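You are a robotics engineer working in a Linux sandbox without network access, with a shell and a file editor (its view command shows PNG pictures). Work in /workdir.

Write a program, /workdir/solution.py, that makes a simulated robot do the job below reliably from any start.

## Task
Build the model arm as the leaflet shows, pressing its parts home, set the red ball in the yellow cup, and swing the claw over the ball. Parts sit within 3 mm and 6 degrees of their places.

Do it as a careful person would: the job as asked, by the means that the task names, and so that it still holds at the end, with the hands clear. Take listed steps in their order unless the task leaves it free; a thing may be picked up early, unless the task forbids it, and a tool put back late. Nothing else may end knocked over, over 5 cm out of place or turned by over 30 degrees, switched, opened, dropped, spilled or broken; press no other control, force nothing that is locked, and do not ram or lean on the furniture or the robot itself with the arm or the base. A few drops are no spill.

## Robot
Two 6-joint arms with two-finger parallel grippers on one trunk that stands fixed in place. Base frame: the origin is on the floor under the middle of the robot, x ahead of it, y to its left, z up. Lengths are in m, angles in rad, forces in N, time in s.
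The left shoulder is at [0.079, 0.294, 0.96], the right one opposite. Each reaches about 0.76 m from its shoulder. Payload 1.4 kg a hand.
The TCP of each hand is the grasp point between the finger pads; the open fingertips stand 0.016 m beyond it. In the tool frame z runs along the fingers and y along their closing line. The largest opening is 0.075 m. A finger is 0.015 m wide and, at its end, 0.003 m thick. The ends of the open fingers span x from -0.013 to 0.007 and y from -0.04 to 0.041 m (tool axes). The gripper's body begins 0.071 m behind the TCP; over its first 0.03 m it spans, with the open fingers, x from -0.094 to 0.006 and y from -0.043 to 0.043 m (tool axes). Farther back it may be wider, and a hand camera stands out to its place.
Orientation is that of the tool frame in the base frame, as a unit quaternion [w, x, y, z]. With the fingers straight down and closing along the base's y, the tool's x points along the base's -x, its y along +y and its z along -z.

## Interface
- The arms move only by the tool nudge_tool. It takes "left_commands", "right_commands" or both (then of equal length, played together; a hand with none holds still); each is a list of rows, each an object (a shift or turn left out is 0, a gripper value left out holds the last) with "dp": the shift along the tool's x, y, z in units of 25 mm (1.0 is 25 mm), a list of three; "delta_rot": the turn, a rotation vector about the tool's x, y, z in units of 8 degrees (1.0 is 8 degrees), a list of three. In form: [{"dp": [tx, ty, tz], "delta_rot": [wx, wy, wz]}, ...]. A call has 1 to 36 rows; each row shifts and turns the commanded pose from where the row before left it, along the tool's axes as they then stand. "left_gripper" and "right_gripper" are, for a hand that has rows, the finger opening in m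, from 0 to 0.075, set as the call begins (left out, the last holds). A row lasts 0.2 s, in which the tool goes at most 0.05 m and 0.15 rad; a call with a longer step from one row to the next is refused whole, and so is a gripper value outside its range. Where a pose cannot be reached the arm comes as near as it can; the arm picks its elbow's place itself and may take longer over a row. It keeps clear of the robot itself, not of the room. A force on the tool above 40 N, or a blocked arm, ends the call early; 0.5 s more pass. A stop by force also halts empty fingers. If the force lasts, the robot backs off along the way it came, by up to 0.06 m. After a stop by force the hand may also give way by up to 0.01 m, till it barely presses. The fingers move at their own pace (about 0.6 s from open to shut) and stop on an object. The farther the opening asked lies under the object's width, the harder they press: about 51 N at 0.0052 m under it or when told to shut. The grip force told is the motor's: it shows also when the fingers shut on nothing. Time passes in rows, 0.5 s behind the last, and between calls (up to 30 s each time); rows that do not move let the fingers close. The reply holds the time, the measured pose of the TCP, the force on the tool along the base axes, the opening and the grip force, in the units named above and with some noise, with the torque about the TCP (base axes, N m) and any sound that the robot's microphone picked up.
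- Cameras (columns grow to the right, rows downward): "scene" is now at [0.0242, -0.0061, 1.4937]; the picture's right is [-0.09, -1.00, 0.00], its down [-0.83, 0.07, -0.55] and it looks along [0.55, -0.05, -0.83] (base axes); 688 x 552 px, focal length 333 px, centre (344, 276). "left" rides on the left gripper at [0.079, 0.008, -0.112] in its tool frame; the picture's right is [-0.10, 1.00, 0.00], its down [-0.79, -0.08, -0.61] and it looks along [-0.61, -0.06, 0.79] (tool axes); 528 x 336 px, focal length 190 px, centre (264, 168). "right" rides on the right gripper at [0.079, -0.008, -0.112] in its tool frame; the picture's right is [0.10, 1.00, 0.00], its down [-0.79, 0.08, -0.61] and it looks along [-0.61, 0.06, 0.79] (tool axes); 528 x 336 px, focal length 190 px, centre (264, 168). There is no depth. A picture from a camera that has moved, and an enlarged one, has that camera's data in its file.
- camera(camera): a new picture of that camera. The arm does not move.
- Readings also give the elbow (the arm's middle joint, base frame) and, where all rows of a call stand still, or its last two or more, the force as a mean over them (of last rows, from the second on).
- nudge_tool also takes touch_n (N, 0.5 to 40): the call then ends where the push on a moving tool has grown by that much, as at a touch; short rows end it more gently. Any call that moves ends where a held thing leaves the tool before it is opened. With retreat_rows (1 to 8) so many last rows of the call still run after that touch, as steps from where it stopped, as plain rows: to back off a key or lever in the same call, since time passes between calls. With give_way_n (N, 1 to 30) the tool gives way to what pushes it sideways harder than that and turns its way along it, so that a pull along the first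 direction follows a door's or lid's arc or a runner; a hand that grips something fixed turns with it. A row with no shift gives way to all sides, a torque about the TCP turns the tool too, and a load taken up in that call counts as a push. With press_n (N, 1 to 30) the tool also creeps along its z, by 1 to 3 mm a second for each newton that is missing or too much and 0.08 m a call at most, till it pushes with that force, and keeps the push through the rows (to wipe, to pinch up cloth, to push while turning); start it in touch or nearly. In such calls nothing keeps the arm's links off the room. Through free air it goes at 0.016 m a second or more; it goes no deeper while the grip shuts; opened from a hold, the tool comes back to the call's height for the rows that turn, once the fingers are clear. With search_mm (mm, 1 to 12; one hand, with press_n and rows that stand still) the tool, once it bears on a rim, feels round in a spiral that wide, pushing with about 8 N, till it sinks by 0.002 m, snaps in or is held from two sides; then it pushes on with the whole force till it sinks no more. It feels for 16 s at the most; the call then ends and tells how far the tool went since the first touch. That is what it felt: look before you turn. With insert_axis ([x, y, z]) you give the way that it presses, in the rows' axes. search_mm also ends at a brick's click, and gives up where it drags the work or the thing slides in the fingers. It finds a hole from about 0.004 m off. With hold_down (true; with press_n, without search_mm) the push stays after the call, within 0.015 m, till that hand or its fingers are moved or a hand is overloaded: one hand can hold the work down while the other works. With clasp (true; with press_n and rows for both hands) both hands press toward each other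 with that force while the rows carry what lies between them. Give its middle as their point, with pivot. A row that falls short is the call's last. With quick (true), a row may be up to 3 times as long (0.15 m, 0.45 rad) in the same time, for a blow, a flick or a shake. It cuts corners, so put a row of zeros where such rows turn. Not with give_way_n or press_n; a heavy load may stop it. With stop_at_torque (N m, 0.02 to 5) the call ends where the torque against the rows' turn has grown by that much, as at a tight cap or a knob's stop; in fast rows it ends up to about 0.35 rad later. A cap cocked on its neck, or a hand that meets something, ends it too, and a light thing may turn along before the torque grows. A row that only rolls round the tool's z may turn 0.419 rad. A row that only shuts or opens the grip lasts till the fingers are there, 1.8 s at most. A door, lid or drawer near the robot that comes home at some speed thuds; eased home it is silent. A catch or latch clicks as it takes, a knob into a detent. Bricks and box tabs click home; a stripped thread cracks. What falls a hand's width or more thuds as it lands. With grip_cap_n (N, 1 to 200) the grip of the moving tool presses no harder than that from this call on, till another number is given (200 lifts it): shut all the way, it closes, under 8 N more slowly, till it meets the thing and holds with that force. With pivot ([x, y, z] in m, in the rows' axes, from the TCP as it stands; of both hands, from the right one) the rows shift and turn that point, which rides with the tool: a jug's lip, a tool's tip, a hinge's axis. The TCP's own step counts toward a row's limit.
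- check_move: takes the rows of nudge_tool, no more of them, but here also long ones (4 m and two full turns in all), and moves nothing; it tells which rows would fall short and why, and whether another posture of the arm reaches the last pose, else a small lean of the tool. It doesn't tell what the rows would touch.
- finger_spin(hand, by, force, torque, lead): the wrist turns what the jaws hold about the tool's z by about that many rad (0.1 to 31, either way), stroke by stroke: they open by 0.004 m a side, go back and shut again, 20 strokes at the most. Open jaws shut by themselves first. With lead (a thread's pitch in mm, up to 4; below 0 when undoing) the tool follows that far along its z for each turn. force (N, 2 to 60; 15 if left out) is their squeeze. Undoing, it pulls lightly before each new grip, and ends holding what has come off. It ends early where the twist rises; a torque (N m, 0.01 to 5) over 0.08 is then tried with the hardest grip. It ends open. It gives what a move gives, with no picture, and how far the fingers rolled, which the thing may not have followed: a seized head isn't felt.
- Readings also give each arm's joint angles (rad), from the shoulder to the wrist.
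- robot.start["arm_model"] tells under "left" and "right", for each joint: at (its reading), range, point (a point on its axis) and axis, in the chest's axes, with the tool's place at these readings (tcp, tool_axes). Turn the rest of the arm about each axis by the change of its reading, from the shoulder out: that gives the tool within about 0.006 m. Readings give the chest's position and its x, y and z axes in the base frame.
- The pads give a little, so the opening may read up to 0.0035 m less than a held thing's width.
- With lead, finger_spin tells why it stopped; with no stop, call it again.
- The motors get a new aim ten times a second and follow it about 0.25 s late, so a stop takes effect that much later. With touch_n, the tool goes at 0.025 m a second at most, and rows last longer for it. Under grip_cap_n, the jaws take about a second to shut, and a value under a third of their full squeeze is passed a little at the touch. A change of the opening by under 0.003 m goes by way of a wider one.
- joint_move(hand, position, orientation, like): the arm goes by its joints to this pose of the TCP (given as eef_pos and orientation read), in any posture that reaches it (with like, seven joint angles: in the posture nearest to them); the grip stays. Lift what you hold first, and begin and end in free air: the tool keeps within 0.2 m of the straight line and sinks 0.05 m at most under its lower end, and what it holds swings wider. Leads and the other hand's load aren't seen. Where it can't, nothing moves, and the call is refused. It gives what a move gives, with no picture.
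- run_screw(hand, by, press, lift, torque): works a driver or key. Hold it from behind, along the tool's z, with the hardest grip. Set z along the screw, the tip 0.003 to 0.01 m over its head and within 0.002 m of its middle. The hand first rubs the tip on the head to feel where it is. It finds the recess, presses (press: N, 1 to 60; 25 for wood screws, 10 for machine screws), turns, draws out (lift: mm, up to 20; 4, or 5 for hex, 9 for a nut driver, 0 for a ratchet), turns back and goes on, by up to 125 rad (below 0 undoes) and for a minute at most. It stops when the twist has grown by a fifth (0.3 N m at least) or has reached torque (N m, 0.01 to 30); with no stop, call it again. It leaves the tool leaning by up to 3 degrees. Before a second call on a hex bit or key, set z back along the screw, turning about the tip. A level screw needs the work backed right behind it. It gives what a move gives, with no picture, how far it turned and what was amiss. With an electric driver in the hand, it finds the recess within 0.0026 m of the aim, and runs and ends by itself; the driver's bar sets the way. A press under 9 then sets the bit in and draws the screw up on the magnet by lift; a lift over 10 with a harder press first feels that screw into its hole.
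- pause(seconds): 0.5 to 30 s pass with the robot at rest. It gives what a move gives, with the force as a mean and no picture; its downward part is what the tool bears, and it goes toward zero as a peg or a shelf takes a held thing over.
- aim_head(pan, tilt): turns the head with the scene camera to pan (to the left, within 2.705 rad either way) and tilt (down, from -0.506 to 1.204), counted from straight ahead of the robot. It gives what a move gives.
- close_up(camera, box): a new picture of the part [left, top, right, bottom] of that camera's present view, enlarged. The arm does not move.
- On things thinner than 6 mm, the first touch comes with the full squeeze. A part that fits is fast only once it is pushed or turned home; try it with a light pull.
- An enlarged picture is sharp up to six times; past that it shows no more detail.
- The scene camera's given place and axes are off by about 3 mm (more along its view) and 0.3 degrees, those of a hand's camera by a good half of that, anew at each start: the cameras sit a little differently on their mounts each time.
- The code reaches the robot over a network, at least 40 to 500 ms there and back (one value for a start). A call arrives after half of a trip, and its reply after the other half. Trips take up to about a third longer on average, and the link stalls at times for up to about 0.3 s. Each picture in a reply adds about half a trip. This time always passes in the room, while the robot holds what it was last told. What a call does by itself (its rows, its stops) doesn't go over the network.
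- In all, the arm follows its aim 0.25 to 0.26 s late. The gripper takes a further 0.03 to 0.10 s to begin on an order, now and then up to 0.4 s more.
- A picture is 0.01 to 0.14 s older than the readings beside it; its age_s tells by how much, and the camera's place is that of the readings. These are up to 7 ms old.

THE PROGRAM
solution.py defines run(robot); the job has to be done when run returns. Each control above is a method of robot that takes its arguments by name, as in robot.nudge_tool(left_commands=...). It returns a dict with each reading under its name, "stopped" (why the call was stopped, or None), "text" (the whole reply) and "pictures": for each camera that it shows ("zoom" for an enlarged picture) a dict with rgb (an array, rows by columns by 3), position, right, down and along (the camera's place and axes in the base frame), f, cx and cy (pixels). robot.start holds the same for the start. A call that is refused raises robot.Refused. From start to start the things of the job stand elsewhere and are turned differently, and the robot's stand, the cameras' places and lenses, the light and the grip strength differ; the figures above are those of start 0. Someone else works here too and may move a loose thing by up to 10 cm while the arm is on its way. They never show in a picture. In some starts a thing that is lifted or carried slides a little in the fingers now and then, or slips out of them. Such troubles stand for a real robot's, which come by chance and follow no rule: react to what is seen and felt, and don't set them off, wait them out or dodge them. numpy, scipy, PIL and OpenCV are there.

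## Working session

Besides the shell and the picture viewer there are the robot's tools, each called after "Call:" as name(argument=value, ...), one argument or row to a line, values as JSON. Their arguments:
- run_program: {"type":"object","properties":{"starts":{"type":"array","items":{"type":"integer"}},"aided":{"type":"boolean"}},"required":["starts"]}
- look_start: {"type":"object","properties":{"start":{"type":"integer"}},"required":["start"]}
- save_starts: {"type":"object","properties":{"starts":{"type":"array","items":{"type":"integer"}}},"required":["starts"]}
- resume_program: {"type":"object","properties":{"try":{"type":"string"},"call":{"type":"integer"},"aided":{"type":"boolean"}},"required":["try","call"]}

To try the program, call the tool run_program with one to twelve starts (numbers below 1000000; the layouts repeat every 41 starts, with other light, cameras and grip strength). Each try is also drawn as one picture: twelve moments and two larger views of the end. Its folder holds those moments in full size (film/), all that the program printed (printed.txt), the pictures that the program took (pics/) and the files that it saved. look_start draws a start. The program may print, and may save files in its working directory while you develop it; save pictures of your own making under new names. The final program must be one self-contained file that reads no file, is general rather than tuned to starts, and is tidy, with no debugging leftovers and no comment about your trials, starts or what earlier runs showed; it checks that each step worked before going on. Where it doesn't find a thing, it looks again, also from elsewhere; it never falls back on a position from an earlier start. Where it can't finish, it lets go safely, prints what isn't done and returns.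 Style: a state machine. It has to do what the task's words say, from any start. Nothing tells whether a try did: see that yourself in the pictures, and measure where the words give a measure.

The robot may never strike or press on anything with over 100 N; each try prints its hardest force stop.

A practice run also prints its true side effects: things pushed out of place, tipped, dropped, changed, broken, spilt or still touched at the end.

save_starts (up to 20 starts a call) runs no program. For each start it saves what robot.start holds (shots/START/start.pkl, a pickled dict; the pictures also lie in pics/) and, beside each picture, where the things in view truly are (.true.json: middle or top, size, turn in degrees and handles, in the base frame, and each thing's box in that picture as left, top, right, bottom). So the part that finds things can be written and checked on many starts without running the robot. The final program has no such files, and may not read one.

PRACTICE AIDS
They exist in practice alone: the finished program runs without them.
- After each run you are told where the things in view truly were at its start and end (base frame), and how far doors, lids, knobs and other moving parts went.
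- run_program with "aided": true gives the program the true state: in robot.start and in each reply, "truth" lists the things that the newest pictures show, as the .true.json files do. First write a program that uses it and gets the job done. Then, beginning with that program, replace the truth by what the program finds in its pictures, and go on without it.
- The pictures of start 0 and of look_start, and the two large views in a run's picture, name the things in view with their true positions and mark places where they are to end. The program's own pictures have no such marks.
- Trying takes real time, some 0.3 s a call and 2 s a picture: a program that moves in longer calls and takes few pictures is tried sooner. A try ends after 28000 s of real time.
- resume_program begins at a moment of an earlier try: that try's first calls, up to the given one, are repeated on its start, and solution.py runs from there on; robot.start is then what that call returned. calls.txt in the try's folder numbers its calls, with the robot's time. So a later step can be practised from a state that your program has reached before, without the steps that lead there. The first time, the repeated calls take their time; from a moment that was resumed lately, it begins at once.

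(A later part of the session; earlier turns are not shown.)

```bash
cd /workdir; cat src/a_geometry.py src/b_shapes.py src/c_parts.py
```

```text
import contextlib
import copy
import enum
import itertools

import cv2
import numpy as np
from scipy.spatial import ConvexHull
from scipy.spatial.transform import Rotation

cv2.setNumThreads(1)

MM = 0.001
DEG = np.pi / 180
EX, EY, EZ = np.eye(3)


# ---------------------------------------------------------------------------------------------
# Poses
# ---------------------------------------------------------------------------------------------

def rot(vector):
    """Rotation matrix of a rotation vector."""
    return cv2.Rodrigues(np.asarray(vector, float))[0]


def rotvec(matrix):
    """Rotation vector of a rotation matrix."""
    skew = np.array([matrix[2, 1] - matrix[1, 2], matrix[0, 2] - matrix[2, 0],
                     matrix[1, 0] - matrix[0, 1]]) / 2
    sine, cosine = np.linalg.norm(skew), (np.trace(matrix) - 1) / 2
    if cosine < -0.99:
        return cv2.Rodrigues(np.ascontiguousarray(matrix))[0].ravel()
    return skew * np.arctan2(sine, cosine) / max(sine, 1e-12)


def pose(place=(0, 0, 0), turn=None):
    T = np.eye(4)
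    T[:3, 3] = place
    if turn is not None:
        T[:3, :3] = turn
    return T


def flat_pose(x, y, z, yaw=0.0):
    return pose((x, y, z), rot(EZ * yaw))


def inverse(T):
    return pose(-T[:3, :3].T @ T[:3, 3], T[:3, :3].T)


def apply(T, points):
    return np.asarray(points) @ T[:3, :3].T + T[:3, 3]


def shifted(T, by):
    return pose(by) @ T


def twist(step, centre):
    """The motion that shifts by step[:3] and turns by step[3:] about centre."""
    turn = rot(step[3:])
    return pose(centre - turn @ centre + step[:3], turn)


def gap(A, B):
    """Shift and turn, in base axes, that lead from pose A to pose B."""
    return np.r_[B[:3, 3] - A[:3, 3], rotvec(B[:3, :3] @ A[:3, :3].T)]


def between(A, B, share):
    step = gap(A, B) * share
    return pose(A[:3, 3] + step[:3], rot(step[3:]) @ A[:3, :3])


def unit(vectors):
    return vectors / np.maximum(np.linalg.norm(vectors, axis=-1, keepdims=True), 1e-12)


def norm(vector):
    return float(np.linalg.norm(vector))


def yaw_of(T):
    return np.arctan2(T[1, 0], T[0, 0])


# ---------------------------------------------------------------------------------------------
# Shapes: convex solids with sampled edges, and flat marks on their faces
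# ---------------------------------------------------------------------------------------------

COLOURS = {
    "white": (215, 210, 200), "grey": (90, 88, 85), "slate": (75, 79, 83), "black": (28, 27, 27),
    "silver": (140, 140, 140), "steel": (180, 185, 178), "orange": (215, 95, 30),
    "blue": (35, 55, 125), "green": (35, 115, 50), "yellow": (205, 150, 25), "red": (200, 30, 30),
    "beige": (190, 172, 135), "screen": (145, 165, 125), "dot": (45, 45, 45), "amber": (140, 95, 12),
}
DESK_COLOUR = (178, 162, 135)
SIDE_VIEW = np.array([EX, EZ, -EY]).T


def ring(x, y, radius, corners=24):
    """Polygon that stands for a circle."""
    angles = np.arange(corners) * 2 * np.pi / corners
    radius = radius * 2 / (1 + np.cos(np.pi / corners))
    return np.c_[x + radius * np.cos(angles), y + radius * np.sin(angles)]


def rectangle(x0, x1, y0, y1):
    return np.array([(x0, y0), (x1, y0), (x1, y1), (x0, y1)], float)


def skin_of(solid):
    """Points along the edges of a solid, each with the radius that it stands for."""
    corners = solid["corners"]
    touches = corners @ solid["normals"].T > solid["offsets"] - solid["fillet"] - 1e-6
    if len(corners) > 16:
        points = corners[::3] if solid["radius"] > 12 * MM else corners[::6]
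    else:
        points, step = [corners], np.clip(solid["radius"] / 5, 4 * MM, 12 * MM)
        for i, j in zip(*np.nonzero(np.triu(touches.astype(int) @ touches.T >= 2, 1))):
            points.append(np.linspace(corners[i], corners[j], int(norm(corners[i] - corners[j]) / step) + 2)[1:-1])
        points = np.concatenate(points)
    return np.c_[points, np.full(len(points), solid["fillet"])]


class Shape:
    """A rigid thing. It is described in mm and kept in m."""

    def __init__(self, spacing=2.0):
        self.spacing = spacing
        self.solids = []
        self.rows = []
        self.ball = 0.0

    def edge(self, start, end, normals, fillet, kind, colour):
        count = int(norm(end - start) / self.spacing + 1.137)
        for share in (np.arange(count) + 0.5) / count:
            self.rows.append(np.r_[(start + share * (end - start)) * MM, unit(end - start), normals[0],
                                   normals[1], fillet * MM, kind, len(self.solids), COLOURS[colour]])

    def solid(self, corners, normals, fillet, colour):
        corners = np.asarray(corners) * MM
        middle = (corners.min(0) + corners.max(0)) / 2
        self.solids.append({
            "normals": normals, "offsets": (corners @ normals.T).max(0) + fillet * MM,
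            "middle": middle, "radius": np.linalg.norm(corners - middle, axis=1).max() + fillet * MM,
            "corners": corners, "fillet": fillet * MM, "colour": COLOURS[colour]})

    def hull(self, corners, colour):
        """A solid that hides and blocks, but whose edges are not looked for."""
        normals = np.unique(ConvexHull(corners).equations[:, :3].round(5), axis=0)
        self.solid(corners, normals, 0.0, colour)

    def prism(self, polygon, low, high, colour, fillet=0.0, axes=np.eye(3), seams=()):
        """A counter-clockwise convex polygon drawn out along the third of the axes.

        The sides named in seams join another solid, and have no edges of their own.
        """
        polygon = np.asarray(polygon, float)
        sides = unit(np.roll(polygon, -1, 0) - polygon)[:, ::-1] * (1, -1)
        before = np.roll(sides, 1, 0)
        polygon = polygon - fillet * (sides + before) / (1 + (sides * before).sum(1))[:, None]
        foot, top = (np.c_[polygon, np.full(len(polygon), z)] @ axes.T
                     for z in (low + fillet, high - fillet))
        sides, up = sides @ axes[:, :2].T, axes[:, 2]
        for i in range(len(polygon)):
            j = (i + 1) % len(polygon)
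            if i not in seams:
                self.edge(foot[i], foot[j], (sides[i], -up), fillet, SHARP, colour)
                self.edge(top[i], top[j], (sides[i], up), fillet, SHARP, colour)
            if i not in seams and (i - 1) % len(polygon) not in seams:
                kind = SMOOTH if sides[i] @ sides[i - 1] > 0.85 else SHARP
                self.edge(foot[i], top[i], (sides[i - 1], sides[i]), fillet, kind, colour)
        normals = np.r_[sides, [up, -up]]
        if fillet >= 1:
            normals = np.r_[normals, unit(np.r_[sides + up, sides - up, sides + np.roll(sides, 1, 0)])]
        self.solid(np.r_[foot, top], normals, fillet, colour)

    def box(self, x0, x1, y0, y1, z0, z1, colour, fillet=0.0):
        self.prism(rectangle(x0, x1, y0, y1), z0, z1, colour, fillet)

    def peg(self, x, y, z, height=10.0, radius=2.5):
        self.prism(ring(x, y, radius, 12), z - 1.5, z + height, "black", 1.5)

    def mark(self, polygon, level, colour, axes=np.eye(3), side=1):
        """A flat mark on a face that looks along (or, with side -1, against) the third axis."""
        corners = np.c_[polygon, np.full(len(polygon), side * level)] @ axes.T
        corners = corners[::side]
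        for start, end in zip(corners, np.roll(corners, -1, 0)):
            self.edge(start, end, (side * axes[:, 2],) * 2, 0.0, MARK, colour)

    def side_marks(self, places, level, radius=2.5, colour="black"):
        for (x, z), side in itertools.product(places, (1, -1)):
            self.mark(ring(x, z, radius, 10), level, colour, SIDE_VIEW, side)

    def done(self):
        self.edges = np.array(self.rows).reshape(-1, 18)
        corners = np.concatenate([solid["corners"] for solid in self.solids])
        self.middle = (corners.min(0) + corners.max(0)) / 2
        self.radius = max(norm(s["middle"] - self.middle) + s["radius"] for s in self.solids)
        self.skin = np.concatenate([skin_of(solid) for solid in self.solids])
        return self

    def resting(self, up):
        """The pose with the given direction up, on the plane z = 0 and with the middle over the origin."""
        up = unit(np.array(up, float))
        turn = rot(unit(np.cross(up + 1e-9 * EX, EZ)) * np.arccos(up[2]))
        return pose(-turn @ self.middle * (1, 1, 0) - EZ * (self.skin[:, :3] @ up - self.skin[:, 3]).min(), turn)

    def cast(self, origin, rays):
        """Distance to the first hit of each unit ray from origin, and the solid that it hits."""
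        depth, which = np.full(len(rays), np.inf), np.full(len(rays), -1)
        for index, solid in enumerate(self.solids):
            towards = solid["middle"] - origin
            near = np.flatnonzero(towards @ towards - (rays @ towards) ** 2 < solid["radius"] ** 2)
            if not len(near):
                continue
            slope = rays[near] @ solid["normals"].T
            reach = (solid["offsets"] - solid["normals"] @ origin) / np.where(slope == 0, 1e-12, slope)
            enter = np.where(slope < 0, reach, 0).max(1)
            hit = (enter < np.where(slope >= 0, reach, np.inf).min(1)) & (enter < depth[near])
            depth[near[hit]], which[near[hit]] = enter[hit], index
        return depth, which

    def distance(self, points):
        """Lower bound of the distance from each point to the shape, below zero inside."""
        return np.min([(points @ s["normals"].T - s["offsets"]).max(1) for s in self.solids], axis=0)

    def contour(self, eye):
        """The edge samples that can show from eye: rows of the table, points and outward normals."""
        table = self.edges
        if self.ball:
            sight = unit(eye - self.middle)
            across = unit(np.cross(sight, (0.3, 0.5, 0.1)))
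            circle = ring(0, 0, 1, 60) @ np.array([across, np.cross(sight, across)])
            sine = self.ball / norm(eye - self.middle)
            out = unit(circle) * np.sqrt(1 - sine ** 2) + sight * sine
            table = np.zeros((60, 18))
            table[:, 12:14], table[:, 15:] = (self.ball, SMOOTH), self.solids[0]["colour"]
            return table, self.middle + self.ball * out, out, np.ones(60, bool)
        sight = unit(eye - table[:, :3])
        first, second = (table[:, 6:9] * sight).sum(1), (table[:, 9:12] * sight).sum(1)
        rim = (first > 0) != (second > 0)
        keep = rim | ((np.minimum(first, second) > 0.12) & (table[:, 13] != SMOOTH))
        table, sight, rim = table[keep], sight[keep], rim[keep]
        mean = unit(table[:, 6:9] + table[:, 9:12])
        out = unit(np.cross(table[:, 3:6], sight))
        out *= np.where(rim & ((out * mean).sum(1) < 0), -1, 1)[:, None]
        return table, table[:, :3] + table[:, 12:13] * np.where(rim[:, None], out, mean), out, rim


SHARP, SMOOTH, MARK = 0, 1, 2


class Body:
    """A shape at a pose."""

    def __init__(self, name, shape, T=None):
        self.name, self.shape, self.T = name, shape, T

    @property
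    def middle(self):
        return apply(self.T, self.shape.middle)

    def at(self, T):
        return Body(self.name, self.shape, T)




def skin(body):
    return apply(body.T, body.shape.skin[:, :3])
# ---------------------------------------------------------------------------------------------
# The kit. Each part has its origin under the middle of its holes, and x along the boom.
# ---------------------------------------------------------------------------------------------

FLAT_VIEW = np.array([EY, EZ, EX]).T
JAW_OUTSIDE = [(9, 14.6), (25.6, 8.1), (36.8, -9.6), (36.1, -31.4), (22.7, -50.6)]
JAW_INSIDE = [(9, 2.1), (19.4, -1.9), (26.2, -13.7), (27.4, -29.8), (18.6, -49)]


def motor(hub):
    shape = Shape()
    shape.box(-30, 30, -14, 14, 0, 15.3, "grey", 1.2)
    shape.box(-29, 29, -13.5, 13.5, 14.3, 32, "white", 3.7)
    shape.prism(ring(15, 18, 11.5), -15, 15, hub, 0.3, SIDE_VIEW)
    shape.side_marks([(15, 18)], 15, 3, "dot")
    shape.side_marks([(x, 6.8) for x in (-23, -15, -7)], 14)
    for x in (-11, 11) if hub == "orange" else ():
        shape.peg(x, 0, 32)
    return shape.done()


def controller():
    shape = Shape()
    shape.box(-24, 24, -38, 38, 0, 16.1, "grey", 1.2)
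    shape.box(-24, 24, -38, 38, 16.1, 32, "white", 2.8)
    shape.mark(rectangle(-17.8, 17.8, 3.5, 29.7), 32, "grey")
    shape.mark(rectangle(-4.8, 4.8, -13.8, -4.2), 32, "orange")
    shape.mark(rectangle(-4.8, 4.8, -23.8, -18.9), 32, "grey")
    shape.mark([(8.8, -13.8), (16.9, -9), (8.8, -4.2)], 32, "silver")
    shape.mark([(-8.8, -4.2), (-16.9, -9), (-8.8, -13.8)], 32, "silver")
    return shape.done()


def strut():
    shape = Shape()
    shape.box(-24, 24, -12, 12, 0, 13, "grey", 1)
    shape.box(9, 41, -11, 11, 67.5, 75, "silver", 1)
    shape.prism([(-21.5, 10), (0.3, 10), (36.7, 68), (14.7, 68)], -10, 10, "white", 0, SIDE_VIEW)
    shape.side_marks([(-4.1 + 5.05 * i, 20.2 + 8.1 * i) for i in range(6)], 10)
    shape.peg(17, 0, 75)
    shape.peg(33, 0, 75)
    return shape.done()


def boom():
    shape = Shape()
    shape.box(-66, 122, -10, 10, 0, 16, "white", 0.6)
    shape.box(122, 148, -22, 22, 0, 16, "orange", 0.8)
    shape.side_marks([(x, 8) for x in range(-58, 120, 10) if abs(x) > 13], 10)
    shape.peg(-50, 0, 16, 28)
    shape.peg(8.3, 0, 16)
    shape.peg(32.3, 0, 16)
    for x, y in itertools.product((129.3, 141.3), (-13, 13)):
        shape.peg(x, y, 16, radius=2.25)
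    return shape.done()


def cup():
    shape = Shape()
    shape.prism(ring(0, 0, 20, 36), 0, 20, "yellow", 0.5)
    shape.mark(ring(0, 0, 15, 36), 20, "amber")
    return shape.done()


def weight():
    shape = Shape()
    shape.prism(ring(0, 0, 15, 36), 0, 11, "steel", 0.5)
    shape.mark(ring(0, 0, 4, 16), 11, "grey")
    return shape.done()


def jaw():
    shape = Shape()
    shape.box(-12, 12, -9, 9, 0, 16, "silver", 0.8)
    for x in (-6, 6):
        shape.mark(ring(x, 0, 2.8, 12), 0, "dot", side=-1)
    for i in range(4):
        shape.prism([JAW_OUTSIDE[i], JAW_INSIDE[i], JAW_INSIDE[i + 1], JAW_OUTSIDE[i + 1]], -6, 6,
                    "silver", 0, FLAT_VIEW, (0, 2) if i < 3 else (0,))
    return shape.done()


def sphere(height, radius, colour):
    shape = Shape()
    shape.ball = radius * MM
    shape.solid([(0, 0, height)], unit(np.array([p for p in itertools.product((-1, -0.4, 0, 0.4, 1), repeat=3)
                                                 if np.abs(p).max() == 1])), radius, colour)
    return shape.done()


def base():
    shape = Shape(3)
    shape.hull(list(itertools.product((-140, 140), (-70, 70), (0, 2))), "black")
    shape.box(-150, 150, -80, 80, 2, 16, "slate", 1.5)
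    for x, y in itertools.product(range(-140, 141, 10), (-74.5, 74.5)):
        shape.mark(ring(x, y, 2, 8), 16, "black")
    for x, y in ((-119, 24), (-119, -24), (8, -50), (48, -50)):
        shape.peg(x, y, 16)
    shape.peg(115.3, 0, 16, 7.6, 4.8)
    shape.prism(ring(-45, 0, 35.2, 36), 16, 22.5, "black")
    return shape.done()


def turntable():
    shape = Shape()
    shape.prism(ring(0, 0, 33, 48), -5.3, 0, "silver", 0.6)
    shape.peg(-16, 0, 0)
    shape.peg(16, 0, 0)
    shape.mark([(21, -6.5), (31.4, 0), (21, 6.5)], 0, "orange")
    return shape.done()


def board():
    """The parts board, with its origin on its floor."""
    shape = Shape(4)
    shape.hull(list(itertools.product((-192, 192), (-97, 97), (-5, 0))), "beige")
    for side in (-1, 1):
        shape.prism(rectangle(-188, 188, side * 98.5 - 2, side * 98.5 + 2), -5, 2.7, "beige", 1.5, seams=(1, 3))
        shape.prism(rectangle(side * 193.2 - 2, side * 193.2 + 2, -93, 93), -5, 2.7, "beige", 1.5, seams=(0, 2))
    shape.box(139.2, 164.8, 13.8, 58.2, 0, 53, "beige", 0.6)
    for x, y in itertools.product((146, 158), (23, 49)):
        shape.peg(x, y, 53, radius=2.25)
    return shape.done()


def leaflet():
    """The leaflet, with its origin at the middle of its foot. Only its lowest pictures are matched."""
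    shape = Shape(6)
    sheet = rot(EX * 61 * DEG)
    shape.prism(rectangle(-210, 210, 2, 130), -4, 0, "white", 0, sheet, seams=(2,))
    shape.hull(np.array(list(itertools.product((-210, 210), (130, 300), (-4, 0)))) @ sheet.T, "white")
    shape.mark(rectangle(105.6, 197, 23, 73), 0, "black", sheet)
    for left in (-201.6, 0):
        shape.mark(rectangle(left, left + 100.8, 9, 98), 0, "white", sheet)
    return shape.done()


def finger(*pieces):
    """The finger on the tool's +y side, with its pad in the plane y = 0, as hulls of cross sections."""
    shape = Shape(3)
    for sections in pieces:
        shape.hull([(x, y, z) for z, back, front, thick in sections for x in (back, front) for y in (0, thick)],
                   "black")
    return shape.done()


def blocks(*boxes):
    shape = Shape()
    for box in boxes:
        shape.hull(list(itertools.product(box[:2], box[2:4], box[4:])), "black")
    return shape.done()


FINGER_SECTIONS = [(16, -4, 4.5, 3), (0, -13, 6, 6), (-22, -29, 7, 12), (-45, -55, 7, 20), (-59, -86, 7, 25),
                   (-71, -88, 7, 25)]
FINGER = finger(*zip(FINGER_SECTIONS, FINGER_SECTIONS[1:]))
FINGER_HULL = finger(FINGER_SECTIONS[:2] + FINGER_SECTIONS[-2:])
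PALM = blocks((-94, 6, -48, 48, -92, -64), (-88, -14, -31, 31, -135, -92), (-80, -8, -36, 36, -205, -135))
LIMB = sphere(0, 45, "black")
CAMERA = blocks((-14, 80, -12, 12, -130, -116), (66, 100, -22, 22, -138, -104))


def gripper(T, opening, fingers=FINGER_HULL):
    """The bodies of a gripper; the last one is its camera."""
    return [Body("finger", fingers, T @ pose(EY * opening / 2)),
            Body("finger", fingers, T @ pose(-EY * opening / 2, np.diag([1.0, -1, 1]))),
            Body("palm", PALM, T), Body("camera", CAMERA, T)]


class Grasp:
    """A pose of the tool in a part's frame. One that is already taken needs less margin than a planned one."""

    def __init__(self, T, width, cost, fits, taken=False):
        self.T, self.width, self.cost, self.fits, self.taken = T, width, cost, fits, taken


TILTS = (0, 10, -10, 20, -20, 30, -30, 38, -38, 44, -44, 50, -50, 60, -60)


def grasps(centre, across, width, depth, cost=0.0, down=-EZ, most=50, fits=True):
    """Grasps about one closing line, with the fingertips depth (mm) beyond its centre.

    Those that fit leave the part free to be pressed onto its pegs.
    """
    found = []
    for side, tilt in itertools.product((1, -1), (tilt for tilt in TILTS if abs(tilt) <= most)):
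        y = side * unit(np.array(across, float))
        z = rot(y * tilt * DEG) @ down
        x = np.cross(y, z)
        tip = np.array(centre) + z * depth
        tip[2] = max(tip[2], 1.2 + 4.5 * abs(x[2])) if down[2] < 0 else tip[2]
        place = (tip - 16 * z + x) * MM
        found.append(Grasp(pose(place, np.array([x, y, z]).T), width * MM, cost + (tilt / 35) ** 2, fits))
    return found


def one_sided(found):
    """A round part has no need of the same grasps from its other side."""
    return found[:len(found) // 2]


def from_below(centre, across, width, depth):
    """Grasps for a part that has fallen on its back."""
    return grasps(centre, across, width, depth, 1.5, EZ, 40, False)


def motor_grasps():
    return (grasps((-4, 0, 17), EY, 27, 12) + grasps((0, 0, 14), EX, 60, 9, 1.0)
            + grasps((-20, 0, 17), EY, 27, 9, 1.0, fits=False) + grasps((15, 0, 18), EY, 30, 9, 1.0)
            + from_below((-8, 0, 8), EY, 28, 7))


def jaw_grasps():
    found = grasps((0, -1, 9.5), EX, 24, 6, most=60)
    for side in (1, -1):
        for i in range(4):
            outside, inside = (np.array(edge[i:i + 2], float) for edge in (JAW_OUTSIDE, JAW_INSIDE))
            along = unit(outside[1] - outside[0] + inside[1] - inside[0])
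            across = np.array([0, -along[1], along[0]])
            width = abs((outside.mean(0) - inside.mean(0)) @ across[1:])
            found += grasps((0, *(outside.mean(0) + inside.mean(0)) / 2), across, width, (6, 5.5, 4.5, 3.5)[i],
                            (1.0, 0.0, 0.3, 1.2)[i], side * EX, 50, False)
    return found


class Kind:
    """A sort of part: its shape, its grasps, the turns that leave it the same, and the ways it can rest.

    It may be laid down in the first of these ways, as many as steady says.
    """

    def __init__(self, shape, holds=(), turns=1, ups=(EZ,), steady=1):
        self.shape, self.holds, self.steady = shape, holds, steady
        self.rests = [shape.resting(up) for up in ups]
        self.turns = [flat_pose(0, 0, 0, 2 * np.pi * i / turns) for i in range(turns)]
        self.outlines, self.pairs = {}, {}


FALLEN_MOTOR = [EZ, EY, -EY, (0.25, 0, 1), (-0.25, 0, 1), (0, 0.25, 1), (0, -0.25, 1), -EZ]
LYING_JAW = [(-1, -0.2, 0.01), (1, -0.2, 0.01), (0, -0.84, -0.55), (0, 0.86, 0.51)]
LEANING_JAW = [(side, y, z) for side in (-1, 1) for y, z in ((0.15, 0), (0, 0.4), (0, -0.4), (0.7, 0.3), (-0.6, -0.2))]
KINDS = {
    "base": Kind(base()), "turntable": Kind(turntable()), "leaflet": Kind(leaflet()), "board": Kind(board()),
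    "ball": Kind(sphere(26, 26, "red"), one_sided(grasps((0, 0, 26), EY, 52, 11)), 18),
    "cup": Kind(cup(), one_sided(grasps((0, 0, 11), EY, 40, 8)) + one_sided(from_below((0, 0, 9), EY, 40, 6)),
                18, [EZ, -EZ, EX]),
    "controller": Kind(controller(), grasps((0, 0, 18), EX, 48, 13) + grasps((0, 21, 18), EX, 48, 11, 0.8)
                       + grasps((0, -21, 18), EX, 48, 11, 0.8) + from_below((0, 12, 10), EX, 48, 8),
                       1, [EZ, -EZ, EX, -EX]),
    "boom": Kind(boom(), grasps((0, 0, 9), EY, 20, 6) + grasps((45, 0, 9), EY, 20, 6, fits=False)
                 + grasps((95, 0, 9), EY, 20, 6, 0.7, fits=False) + grasps((-32, 0, 9), EY, 20, 6, 1.2, fits=False),
                 1, [EZ, (0.06, 1, 0), (0.06, -1, 0)]),
    "strut": Kind(strut(), grasps((5, 0, 35), EY, 20, 12) + grasps((0, 0, 7.5), EX, 48, 5, 1.0)
                  + grasps((25, 0, 71), EX, 32, 5, 1.5, fits=False)
                  + grasps((25, 0, 70), EY, 22, 10, 0.5, fits=False), 1, [EZ, EY, -EY]),
    "orange": Kind(motor("orange"), motor_grasps(), 1, FALLEN_MOTOR[:-1]),
    "blue": Kind(motor("blue"), motor_grasps(), 1, FALLEN_MOTOR),
    "green": Kind(motor("green"), motor_grasps(), 1, FALLEN_MOTOR),
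    "weight": Kind(weight(), one_sided(grasps((0, 0, 6), EY, 30, 4.5))
                   + one_sided(grasps((0, 0, 8), EY, 30, 3, 2.0)), 18, [EZ, EX]),
    "jaw": Kind(jaw(), jaw_grasps(), 1, LYING_JAW + LEANING_JAW, 2),
}
BOOM_PUSHES = grasps((85, 0, 9), EY, 20, 6) + grasps((100, 0, 9), EY, 20, 6)
STAND_SEATS = [flat_pose(152 * MM, 49 * MM, 53 * MM), flat_pose(152 * MM, 23 * MM, 53 * MM, np.pi)]


class Step:
    """A part's place in the model: the thing that carries it and its pose there (mm, degrees).

    It goes down its pegs by travel, pressed with force at most. Some parts snap home, the others just sit.
    """

    def __init__(self, name, kind, parent, x, y, z, yaw=0, travel=10, force=14.0, snaps=True):
        self.name, self.kind, self.parent, self.force, self.snaps = name, kind, parent, force, snaps
        self.seat, self.travel = flat_pose(x * MM, y * MM, z * MM, yaw * DEG), travel * MM


TURNTABLE_AXIS = flat_pose(-45 * MM, 0, 27.8 * MM)
STEPS = [
    Step("cup", "cup", "base", 115.3, 0, 16, travel=8),
    Step("blue motor", "blue", "base", 28, -50, 16),
    Step("controller", "controller", "base", -119, 0, 16),
    Step("orange motor", "orange", "turntable", 0, 0, 0),
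    Step("strut", "strut", "orange motor", 0, 0, 32),
    Step("boom", "boom", "strut", 25, 0, 75),
    Step("lower counterweight", "weight", "boom", -50, 0, 16.3, travel=27.7, force=4.0, snaps=False),
    Step("upper counterweight", "weight", "boom", -50, 0, 27.4, travel=16.6, force=4.0, snaps=False),
    Step("green motor", "green", "boom", 20.3, 0, 16),
    Step("left jaw", "jaw", "boom", 135.3, 13, 16, force=6.0, snaps=False),
    Step("right jaw", "jaw", "boom", 135.3, -13, 16, 180, force=6.0, snaps=False),
    Step("ball", "ball", "cup", 0, 0, 15.2, travel=5, force=0.0, snaps=False),
]
```

```bash
cd /workdir; cat src/d_vision.py src/e_kinematics.py
```

```text
# ---------------------------------------------------------------------------------------------
# Vision: matching the edges of shapes with the edges in a picture
# ---------------------------------------------------------------------------------------------

class View:
    """A picture with its camera; T is the camera's pose."""

    def __init__(self, picture):
        self.rgb = np.asarray(picture["rgb"], np.uint8)
        axes = np.array([picture["right"], picture["down"], picture["along"]], float).T
        left, _, right = np.linalg.svd(axes)
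        self.T = pose(picture["position"], left @ right)
        self.f = picture["f"]
        self.centre = np.array([picture["cx"], picture["cy"]]) - 0.5
        self.size = np.array(self.rgb.shape[1::-1])

    @property
    def eye(self):
        return self.T[:3, 3]

    def project(self, points):
        local = (points - self.eye) @ self.T[:3, :3]
        return self.centre + self.f * local[..., :2] / np.maximum(local[..., 2:], 1e-3)

    def rays(self, pixels):
        flat = (pixels - self.centre) / self.f
        return unit(np.concatenate([flat, np.ones_like(flat[..., :1])], -1)) @ self.T[:3, :3].T

    def on_plane(self, pixels, height):
        rays = self.rays(np.asarray(pixels, float))
        return self.eye + rays * (height - self.eye[2]) / np.minimum(rays[..., 2:], -1e-3)

    def inside(self, pixels, margin=0):
        return ((pixels >= margin) & (pixels <= self.size - 1 - margin)).all(-1)

    def sample(self, pixels):
        """Colours at a two-dimensional array of pixels."""
        return cv2.remap(self.rgb, pixels.astype(np.float32), None, cv2.INTER_LINEAR,
                         borderMode=cv2.BORDER_REPLICATE).astype(np.float32)

    def cast(self, bodies, pixels):
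        """Distance, colour and index of the body that each pixel should show."""
        rays = self.rays(pixels)
        depth, owner = np.full(len(rays), np.inf), np.full(len(rays), -1)
        colour = np.tile(np.array(DESK_COLOUR, float), (len(rays), 1))
        for index, body in enumerate(bodies):
            towards = body.middle - self.eye
            near = np.flatnonzero(towards @ towards - (rays @ towards) ** 2 < body.shape.radius ** 2)
            if len(near):
                reach, which = body.shape.cast(apply(inverse(body.T), self.eye), rays[near] @ body.T[:3, :3])
                hit = reach < depth[near]
                depth[near[hit]], owner[near[hit]] = reach[hit], index
                colour[near[hit]] = np.array([s["colour"] for s in body.shape.solids])[which[hit]]
        return depth, colour, owner


class Outline:
    """The visible edge samples of some bodies, with the change of colour expected across each."""

    def __init__(self, view, bodies, others=(), most=900, clip=True):
        parts = []
        for index, body in enumerate(bodies):
            table, points, out, rim = body.shape.contour(apply(inverse(body.T), view.eye))
            parts.append(np.c_[apply(body.T, points), out @ body.T[:3, :3].T, rim, table[:, 12:],
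                               np.full(len(rim), index), np.arange(len(rim))])
        rows = np.concatenate(parts)
        ahead = (rows[:, :3] - view.eye) @ view.T[:3, 2] > 0.03
        rows = rows[ahead & (view.inside(view.project(rows[:, :3]), 3) | (not clip))]
        if len(rows) > 2 * most:
            rows = rows[np.random.default_rng(0).permutation(len(rows))[:2 * most]]
        points, out, rim, mark = rows[:, :3], rows[:, 3:6], rows[:, 6] > 0, rows[:, 8] == MARK
        pixels = view.project(points)
        normals = unit(view.project(points + 1e-4 * out) - pixels)
        reach = np.linalg.norm(points - view.eye, axis=1)
        aside = np.clip(0.9 * MM * view.f / reach, 1.5, 4)[:, None] * normals
        depth, colour, owner = view.cast(list(bodies) + list(others), np.r_[pixels - aside, pixels + aside])
        depth, colour, owner = depth.reshape(2, -1), colour.reshape(2, -1, 3), owner.reshape(2, -1)
        slack = np.choose(rows[:, 8].astype(int), [3.5 * MM + 2 * rows[:, 7], 9 * MM + rows[:, 7], 6 * MM])
        seen = (depth > reach - slack).all(0) & (owner[0] == rows[:, 13])
        seen &= mark | (colour[0] == rows[:, 10:13]).all(1)
        seen &= ~mark | ((owner[1] == rows[:, 13]) & (colour[0] == colour[1]).all(1)
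                         & (np.abs(depth.mean(0) - reach) < 0.7 * MM))
        change = np.log(colour[1] + 20) - np.log(rows[:, 10:13] + 20)
        size = np.linalg.norm(change, axis=1)
        flush = (size == 0) & (np.abs(depth[1] - reach) < slack)
        seen &= ~(flush & (rim | (rows[:, 7] > 2 * MM)))
        self.points, self.out, self.pixels, self.normals = points[seen], out[seen], pixels[seen], normals[seen]
        self.body, self.row = rows[seen, 13].astype(int), rows[seen, 14].astype(int)
        shiny = (rows[:, 10:13] == COLOURS["steel"]).all(1) | (colour[1] == COLOURS["steel"]).all(1)
        self.signed = ((size > 0.62) & ~shiny)[seen]
        self.change = unit(change[seen])
        self.weight = np.where(mark, 1.0, np.where(flush, 0.3, np.where(size > 0.62, 0.7, 0.4)))[seen]

    def __len__(self):
        return len(self.points)

    def candidates(self, view, reach):
        """Offsets and strengths of the best three edges on a short line across each sample."""
        steps = np.arange(-reach - 2, reach + 3)
        line = self.pixels[:, None] + steps[None, :, None] * self.normals[:, None]
        along = self.normals[:, None, ::-1] * (1, -1)
        profile = (view.sample(line - along) + view.sample(line) + view.sample(line + along)) / 3
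        slope = profile[:, 2:] - profile[:, :-2]
        slope[:, 1:-1] = 0.25 * slope[:, :-2] + 0.5 * slope[:, 1:-1] + 0.25 * slope[:, 2:]
        score = np.where(self.signed[:, None], np.einsum("ijk,ik->ij", slope, self.change),
                         np.linalg.norm(slope, axis=2))
        before, here, after = score[:, :-2], score[:, 1:-1], score[:, 2:]
        contrast = here / (profile[:, 2:-2].mean(2) + 30)
        strength = np.where((here >= before) & (here > after), np.clip((contrast - 0.04) / 0.16, 0, 1), 0)
        offset = steps[2:-2] + np.clip((after - before) / (4 * here - 2 * before - 2 * after + 1e-6), -1, 1)
        best = np.argsort(-strength * np.abs(contrast), axis=1)[:, :3]
        return np.take_along_axis(offset, best, 1), np.take_along_axis(strength, best, 1)

    def jacobian(self, view, centre):
        """Pixels that each sample moves along its normal for a twist about centre."""
        local = (self.points - view.eye) @ view.T[:3, :3]
        pull = np.c_[self.normals, -(self.normals * local[:, :2]).sum(1) / local[:, 2]]
        pull = (pull * view.f / local[:, 2:]) @ view.T[:3, :3].T
        return np.c_[pull, np.cross(self.points - centre, pull)]


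def spread(shift, turn, axes=np.eye(3)):
    """Information matrix of a pose known to shift (mm) and turn (degrees) along the given axes."""
    sigma = np.r_[np.broadcast_to(shift, 3) * MM, np.broadcast_to(turn, 3) * DEG]
    both = np.kron(np.eye(2), axes)
    return both @ np.diag(sigma ** -2.0) @ both.T


class Fit:
    """The motion that lays bodies onto their pictures, and how well they then match."""

    EDGE_NOISE = 2.0

    def __init__(self, views, bodies, others, centre, prior, reaches=(8, 4, 3), start=np.zeros(6)):
        self.step, self.centre = np.array(start, float), centre
        self.match, self.count, self.information = 0.0, 0, prior
        self.matches = np.zeros(len(bodies))
        for reach in reaches:
            moved = [body.at(self.motion @ body.T) for body in bodies]
            lines = []
            for view in views:
                outline = Outline(view, moved, others)
                if len(outline):
                    lines.append((outline.jacobian(view, centre + self.step[:3]), outline.weight,
                                  outline.body, *outline.candidates(view, reach)))
            if not lines:
                self.match = 0.0
                return
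            self.solve(prior, reach, *map(np.concatenate, zip(*lines)))

    def solve(self, prior, reach, jacobian, weight, body, offsets, strengths):
        change = np.zeros(6)
        for width in np.geomspace(max(reach / 2, 0.8), max(reach / 5, 0.8), 6):
            errors = offsets - (jacobian @ change)[:, None]
            belief = strengths * np.exp(-0.5 * (errors / width) ** 2)
            belief *= (weight / (belief.sum(1) + 0.2) / self.EDGE_NOISE ** 2)[:, None]
            self.information = prior + (jacobian.T * belief.sum(1)) @ jacobian
            change = change + np.linalg.solve(
                self.information, jacobian.T @ (belief * errors).sum(1) - prior @ (self.step + change))
        self.step = np.r_[self.step[:3] + change[:3], rotvec(rot(change[3:]) @ rot(self.step[3:]))]
        found = weight * (strengths * (np.abs(offsets - (jacobian @ change)[:, None]) < 1.3)).max(1)
        self.match, self.count = found.sum() / weight.sum(), len(weight)
        self.counts = np.bincount(body, weight, len(self.matches))
        self.matches = np.bincount(body, found, len(self.matches)) / (self.counts + 1e-9)

    @property
    def motion(self):
        return twist(self.step, self.centre)


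class EdgeMaps:
    """A reduced picture as maps of edge strength, one for each direction and sign."""

    BORDER = 70

    def __init__(self, view, shrink):
        self.shrink = shrink
        small = cv2.GaussianBlur(view.rgb, (0, 0), 0.5 * shrink)[::shrink, ::shrink].astype(np.float32)
        level = cv2.blur(small.mean(2), (3, 3))[..., None] + 30
        across, down = (cv2.Sobel(small, cv2.CV_32F, *order) / (4 * level) for order in ((1, 0), (0, 1)))
        aa, ad, dd = (np.einsum("ijk,ijk->ij", *pair) for pair in ((across, across), (across, down), (down, down)))
        strength = np.clip((np.sqrt(aa + dd) - 0.04) / 0.2, 0, 1)
        across, down = across.sum(2), down.sum(2)
        self.edges = np.zeros((24, *aa.shape), np.uint8)
        for index in range(8):
            cos, sin = float(np.cos(index * np.pi / 8)), float(np.sin(index * np.pi / 8))
            share = ((cos * cos * aa + 2 * cos * sin * ad + sin * sin * dd) / (aa + dd + 1e-9)) ** 2
            response, brighter = 40 * strength * share * share, across * cos + down * sin > 0
            self.edges[index::8] = response * brighter, response * ~brighter, response
        self.pooled = {}

    def windows(self, pool, radius):
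        """The maps in cells of pool steps, less what clutter gives by chance, as square windows."""
        if pool not in self.pooled:
            maps = np.array([cv2.blur(cv2.dilate(edges, np.ones((pool + 1,) * 2)), (pool + 1,) * 2,
                                      anchor=(pool // 2,) * 2)[::pool, ::pool] for edges in self.edges], np.int8)
            clutter = cv2.blur(maps[16:].mean(0), (5, 5))
            maps[:16] -= (0.6 * clutter).astype(np.int8)
            maps[16:] -= clutter.astype(np.int8)
            self.pooled[pool] = np.pad(maps, ((0, 0), (self.BORDER,) * 2, (self.BORDER,) * 2))
        return np.lib.stride_tricks.sliding_window_view(self.pooled[pool], (2 * radius + 1,) * 2, (1, 2))

    def scores(self, windows, pool, pixels, normals, polarity):
        """Mean edge strength under the samples, for each shift within a window."""
        angle = np.rint(np.arctan2(normals[:, 1], normals[:, 0]) * 8 / np.pi).astype(int)
        channel = np.where(polarity == 0, 16 + angle % 8, (angle + 8 * (polarity < 0)) % 16)
        cells = np.rint(pixels / (self.shrink * pool)).astype(int) + self.BORDER - windows.shape[-1] // 2
        ok = ((cells >= 0) & (cells < windows.shape[2:0:-1])).all(1)
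        return windows[channel[ok], cells[ok, 1], cells[ok, 0]].sum(0, dtype=np.int16) / np.float32(40 * len(pixels))


def polarity_of(outline):
    brighter = outline.change.sum(1)
    return np.where(outline.signed & (np.abs(brighter) > 1), np.sign(brighter), 0)


def search_turn(view, bodies, others, angle):
    """The turn about the eye, of up to angle, under which the bodies best meet the picture."""
    outline = Outline(view, bodies, others, most=400)
    if len(outline) < 10:
        return np.zeros(3)
    shrink = max(2, int(angle * view.f / 16))
    radius = int(angle * view.f / shrink) + 1
    maps = EdgeMaps(view, shrink)
    windows = maps.windows(1, radius)
    sight = unit(unit(outline.points - view.eye).mean(0))
    cells = np.arange(-radius, radius + 1) / radius
    bias = 1 - 0.1 * (cells[:, None] ** 2 + cells ** 2)
    best = (-1.0, None, None)
    for roll in np.linspace(-angle, angle, 2 * int(angle / (2 * DEG)) + 1):
        pixels = view.project(apply(twist(np.r_[0, 0, 0, sight * roll], view.eye), outline.points))
        scores = maps.scores(windows, 1, pixels, outline.normals, polarity_of(outline)) * bias
        row, column = np.unravel_index(scores.argmax(), scores.shape)
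        if scores.max() > best[0]:
            best = (scores.max(), roll, np.array([column - radius, row - radius]) * shrink)
    moved = view.rays(view.project(view.eye + sight) + best[2])
    return np.cross(sight, moved) + sight * best[1]




def log_colour(rgb):
    return np.log(np.asarray(rgb) + 20.0)


def colours(view, body, others, count=24):
    """Expected and seen colours over the part of a body that shows, and the share of it that does."""
    corners = view.project(skin(body))
    margin = body.shape.skin[:, 3].max() * view.f / norm(body.middle - view.eye) + 1
    pixels = np.stack(np.meshgrid(*np.linspace(corners.min(0) - margin, corners.max(0) + margin, count).T), -1)
    pixels = pixels.reshape(-1, 2)
    depth, expected, owner = view.cast([body], pixels)
    shows = (owner == 0) & view.inside(pixels)
    whole = max(shows.sum(), 1)
    if shows.any():
        shows[shows] = view.cast(others, pixels[shows])[0] > depth[shows] - 1 * MM
    seen = view.sample(pixels[:, None])[:, 0]
    return log_colour(expected[shows]), log_colour(seen[shows]), shows.sum() / whole


def likeness(view, body, others, gain):
    """How well the colours in a picture are those of a body, from 0 to 1."""
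    expected, seen, share = colours(view, body, others)
    if share < 0.35:
        return 0.0
    error = seen - expected - gain
    light, shine = error.mean(1), 0.65 if body.name == "weight" else 0.4
    agree = np.exp(-0.5 * (light / shine) ** 2 - 0.5 * ((error - light[:, None]) ** 2).sum(1) / 0.25 ** 2)
    _, group, counts = np.unique(expected.sum(1), return_inverse=True, return_counts=True)
    return np.average(agree, weights=counts[group] ** -0.5) * min(share / 0.75, 1)


def hub_evidence(view, body, others):
    """How strongly the hub of a motor shows in its own colour, where the body has it."""
    expected, seen, _ = colours(view, body, others, 90)
    expected, seen = (c - c.mean(1, keepdims=True) for c in (expected, seen))
    hub = np.linalg.norm(expected, axis=1) > 0.2
    if hub.sum() < 3 or hub.all():
        return 0.0
    tint = seen[hub] - np.median(seen[~hub], axis=0)
    along = (tint * unit(expected[hub])).sum(1)
    return np.clip(2.2 * along - 1.6 * np.linalg.norm(tint, axis=1), 0, 0.3).sum() / np.sqrt(hub.sum())
# ---------------------------------------------------------------------------------------------
# Kinematics of one arm: turn, shoulder, elbow, wrist pitch, wrist yaw, roll
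# ---------------------------------------------------------------------------------------------

class Chain:
    """The six moving joints of an arm, taken from the robot's own description and moved by shift."""

    def __init__(self, start, hand):
        model = start["arm_model"][hand]
        chest = EZ * start["chest position"][2]
        axes, points, limits, T = [], [], [], np.eye(4)
        for axis, point, angle, limit in zip(model["axis"], model["point"], model["at"], model["range"]):
            if any(axis):
                axis, point = unit(np.array(axis)), chest + point
                axes.append(np.round(T[:3, :3] @ axis))
                points.append(apply(T, point))
                limits.append(limit)
                T = T @ twist(np.r_[0, 0, 0, -angle * axis], point)
        self.axes, self.points, self.limits = np.array(axes), np.array(points), np.array(limits)
        self.home = pose(apply(T, chest + model["tcp"]), np.round(T[:3, :3] @ np.array(model["tool_axes"]).T))
        self.wrist = apply(inverse(self.home), (self.points[5, 0], *self.points[4, 1:]))
        self.lengths = np.diff(self.points[1:5, 2])
        self.forearm = self.points[3] - self.points[2]
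        self.shift = np.zeros(3)

    def frames(self, q):
        """The motion of each link away from where it is with all joints at zero."""
        frames = [pose(self.shift)]
        for axis, point, angle in zip(self.axes, self.points, q):
            turn = rot(axis * angle)
            frames.append(frames[-1] @ pose(point - turn @ point, turn))
        return frames

    def forward(self, q):
        return self.frames(q)[-1] @ self.home

    def spine(self, q):
        """Points along the forearm and the wrist."""
        frames = self.frames(q)
        elbow, pitch, yaw = (apply(frames[i], self.points[i]) for i in (2, 3, 4))
        return np.r_[np.linspace(elbow, pitch, 5), [yaw]]

    def jacobian(self, q, point=None):
        frames = self.frames(q)
        point = apply(frames[-1], self.home[:3, 3]) if point is None else point
        axes = np.array([T[:3, :3] @ axis for T, axis in zip(frames, self.axes)])
        pivots = np.array([apply(T, pivot) for T, pivot in zip(frames, self.points)])
        return np.r_[np.cross(axes, point - pivots).T, axes.T]

    def solve(self, T):
        """Elbow-up joint angles for one or many poses, and the room (rad) left to the nearest limit."""
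        along = T[..., :3, 2]
        wrist = T[..., :3, :3] @ self.wrist + T[..., :3, 3] - self.points[0] - self.shift
        heading = np.arctan2(wrist[..., 1], wrist[..., 0])
        cos, sin = np.cos(heading), np.sin(heading)
        outward, sideways = along[..., 0] * cos + along[..., 1] * sin, along[..., 1] * cos - along[..., 0] * sin
        pitch = np.arctan2(-outward, -along[..., 2]) + np.pi
        shoulder = self.points[1] - self.points[0]
        ahead = np.hypot(wrist[..., 0], wrist[..., 1]) - shoulder[0] - self.lengths[2] * np.sin(pitch)
        up = wrist[..., 2] - shoulder[2] - self.lengths[2] * np.cos(pitch)
        upper, lower = self.lengths[0], norm(self.forearm)
        stretch = (ahead ** 2 + up ** 2 - upper ** 2 - lower ** 2) / (2 * upper * lower)
        bend = np.arccos(np.clip(stretch, -1, 1))
        lift = np.arctan2(ahead, up) - np.arctan2(lower * np.sin(bend), upper + lower * np.cos(bend))
        elbow = bend - np.arctan2(self.forearm[0], self.forearm[2])
        hinge = np.stack([cos * np.cos(pitch), sin * np.cos(pitch), -np.sin(pitch)], -1)
        side = self.home[1, 2]
        roll = np.arctan2(-(hinge * T[..., :3, 1]).sum(-1), (hinge * T[..., :3, 0]).sum(-1))
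        q = np.stack([heading * self.axes[0, 2], lift, elbow, pitch - lift - elbow,
                      np.arccos(np.clip(side * sideways, -1, 1)), roll * side * self.axes[5, 1]], -1)
        room = np.minimum(q - self.limits[:, 0], self.limits[:, 1] - q).min(-1)
        room = np.minimum(room, np.minimum(bend - 0.3, np.sin(q[..., 4]) - 0.3))
        return q, np.where(stretch > 1, -stretch, room)
```

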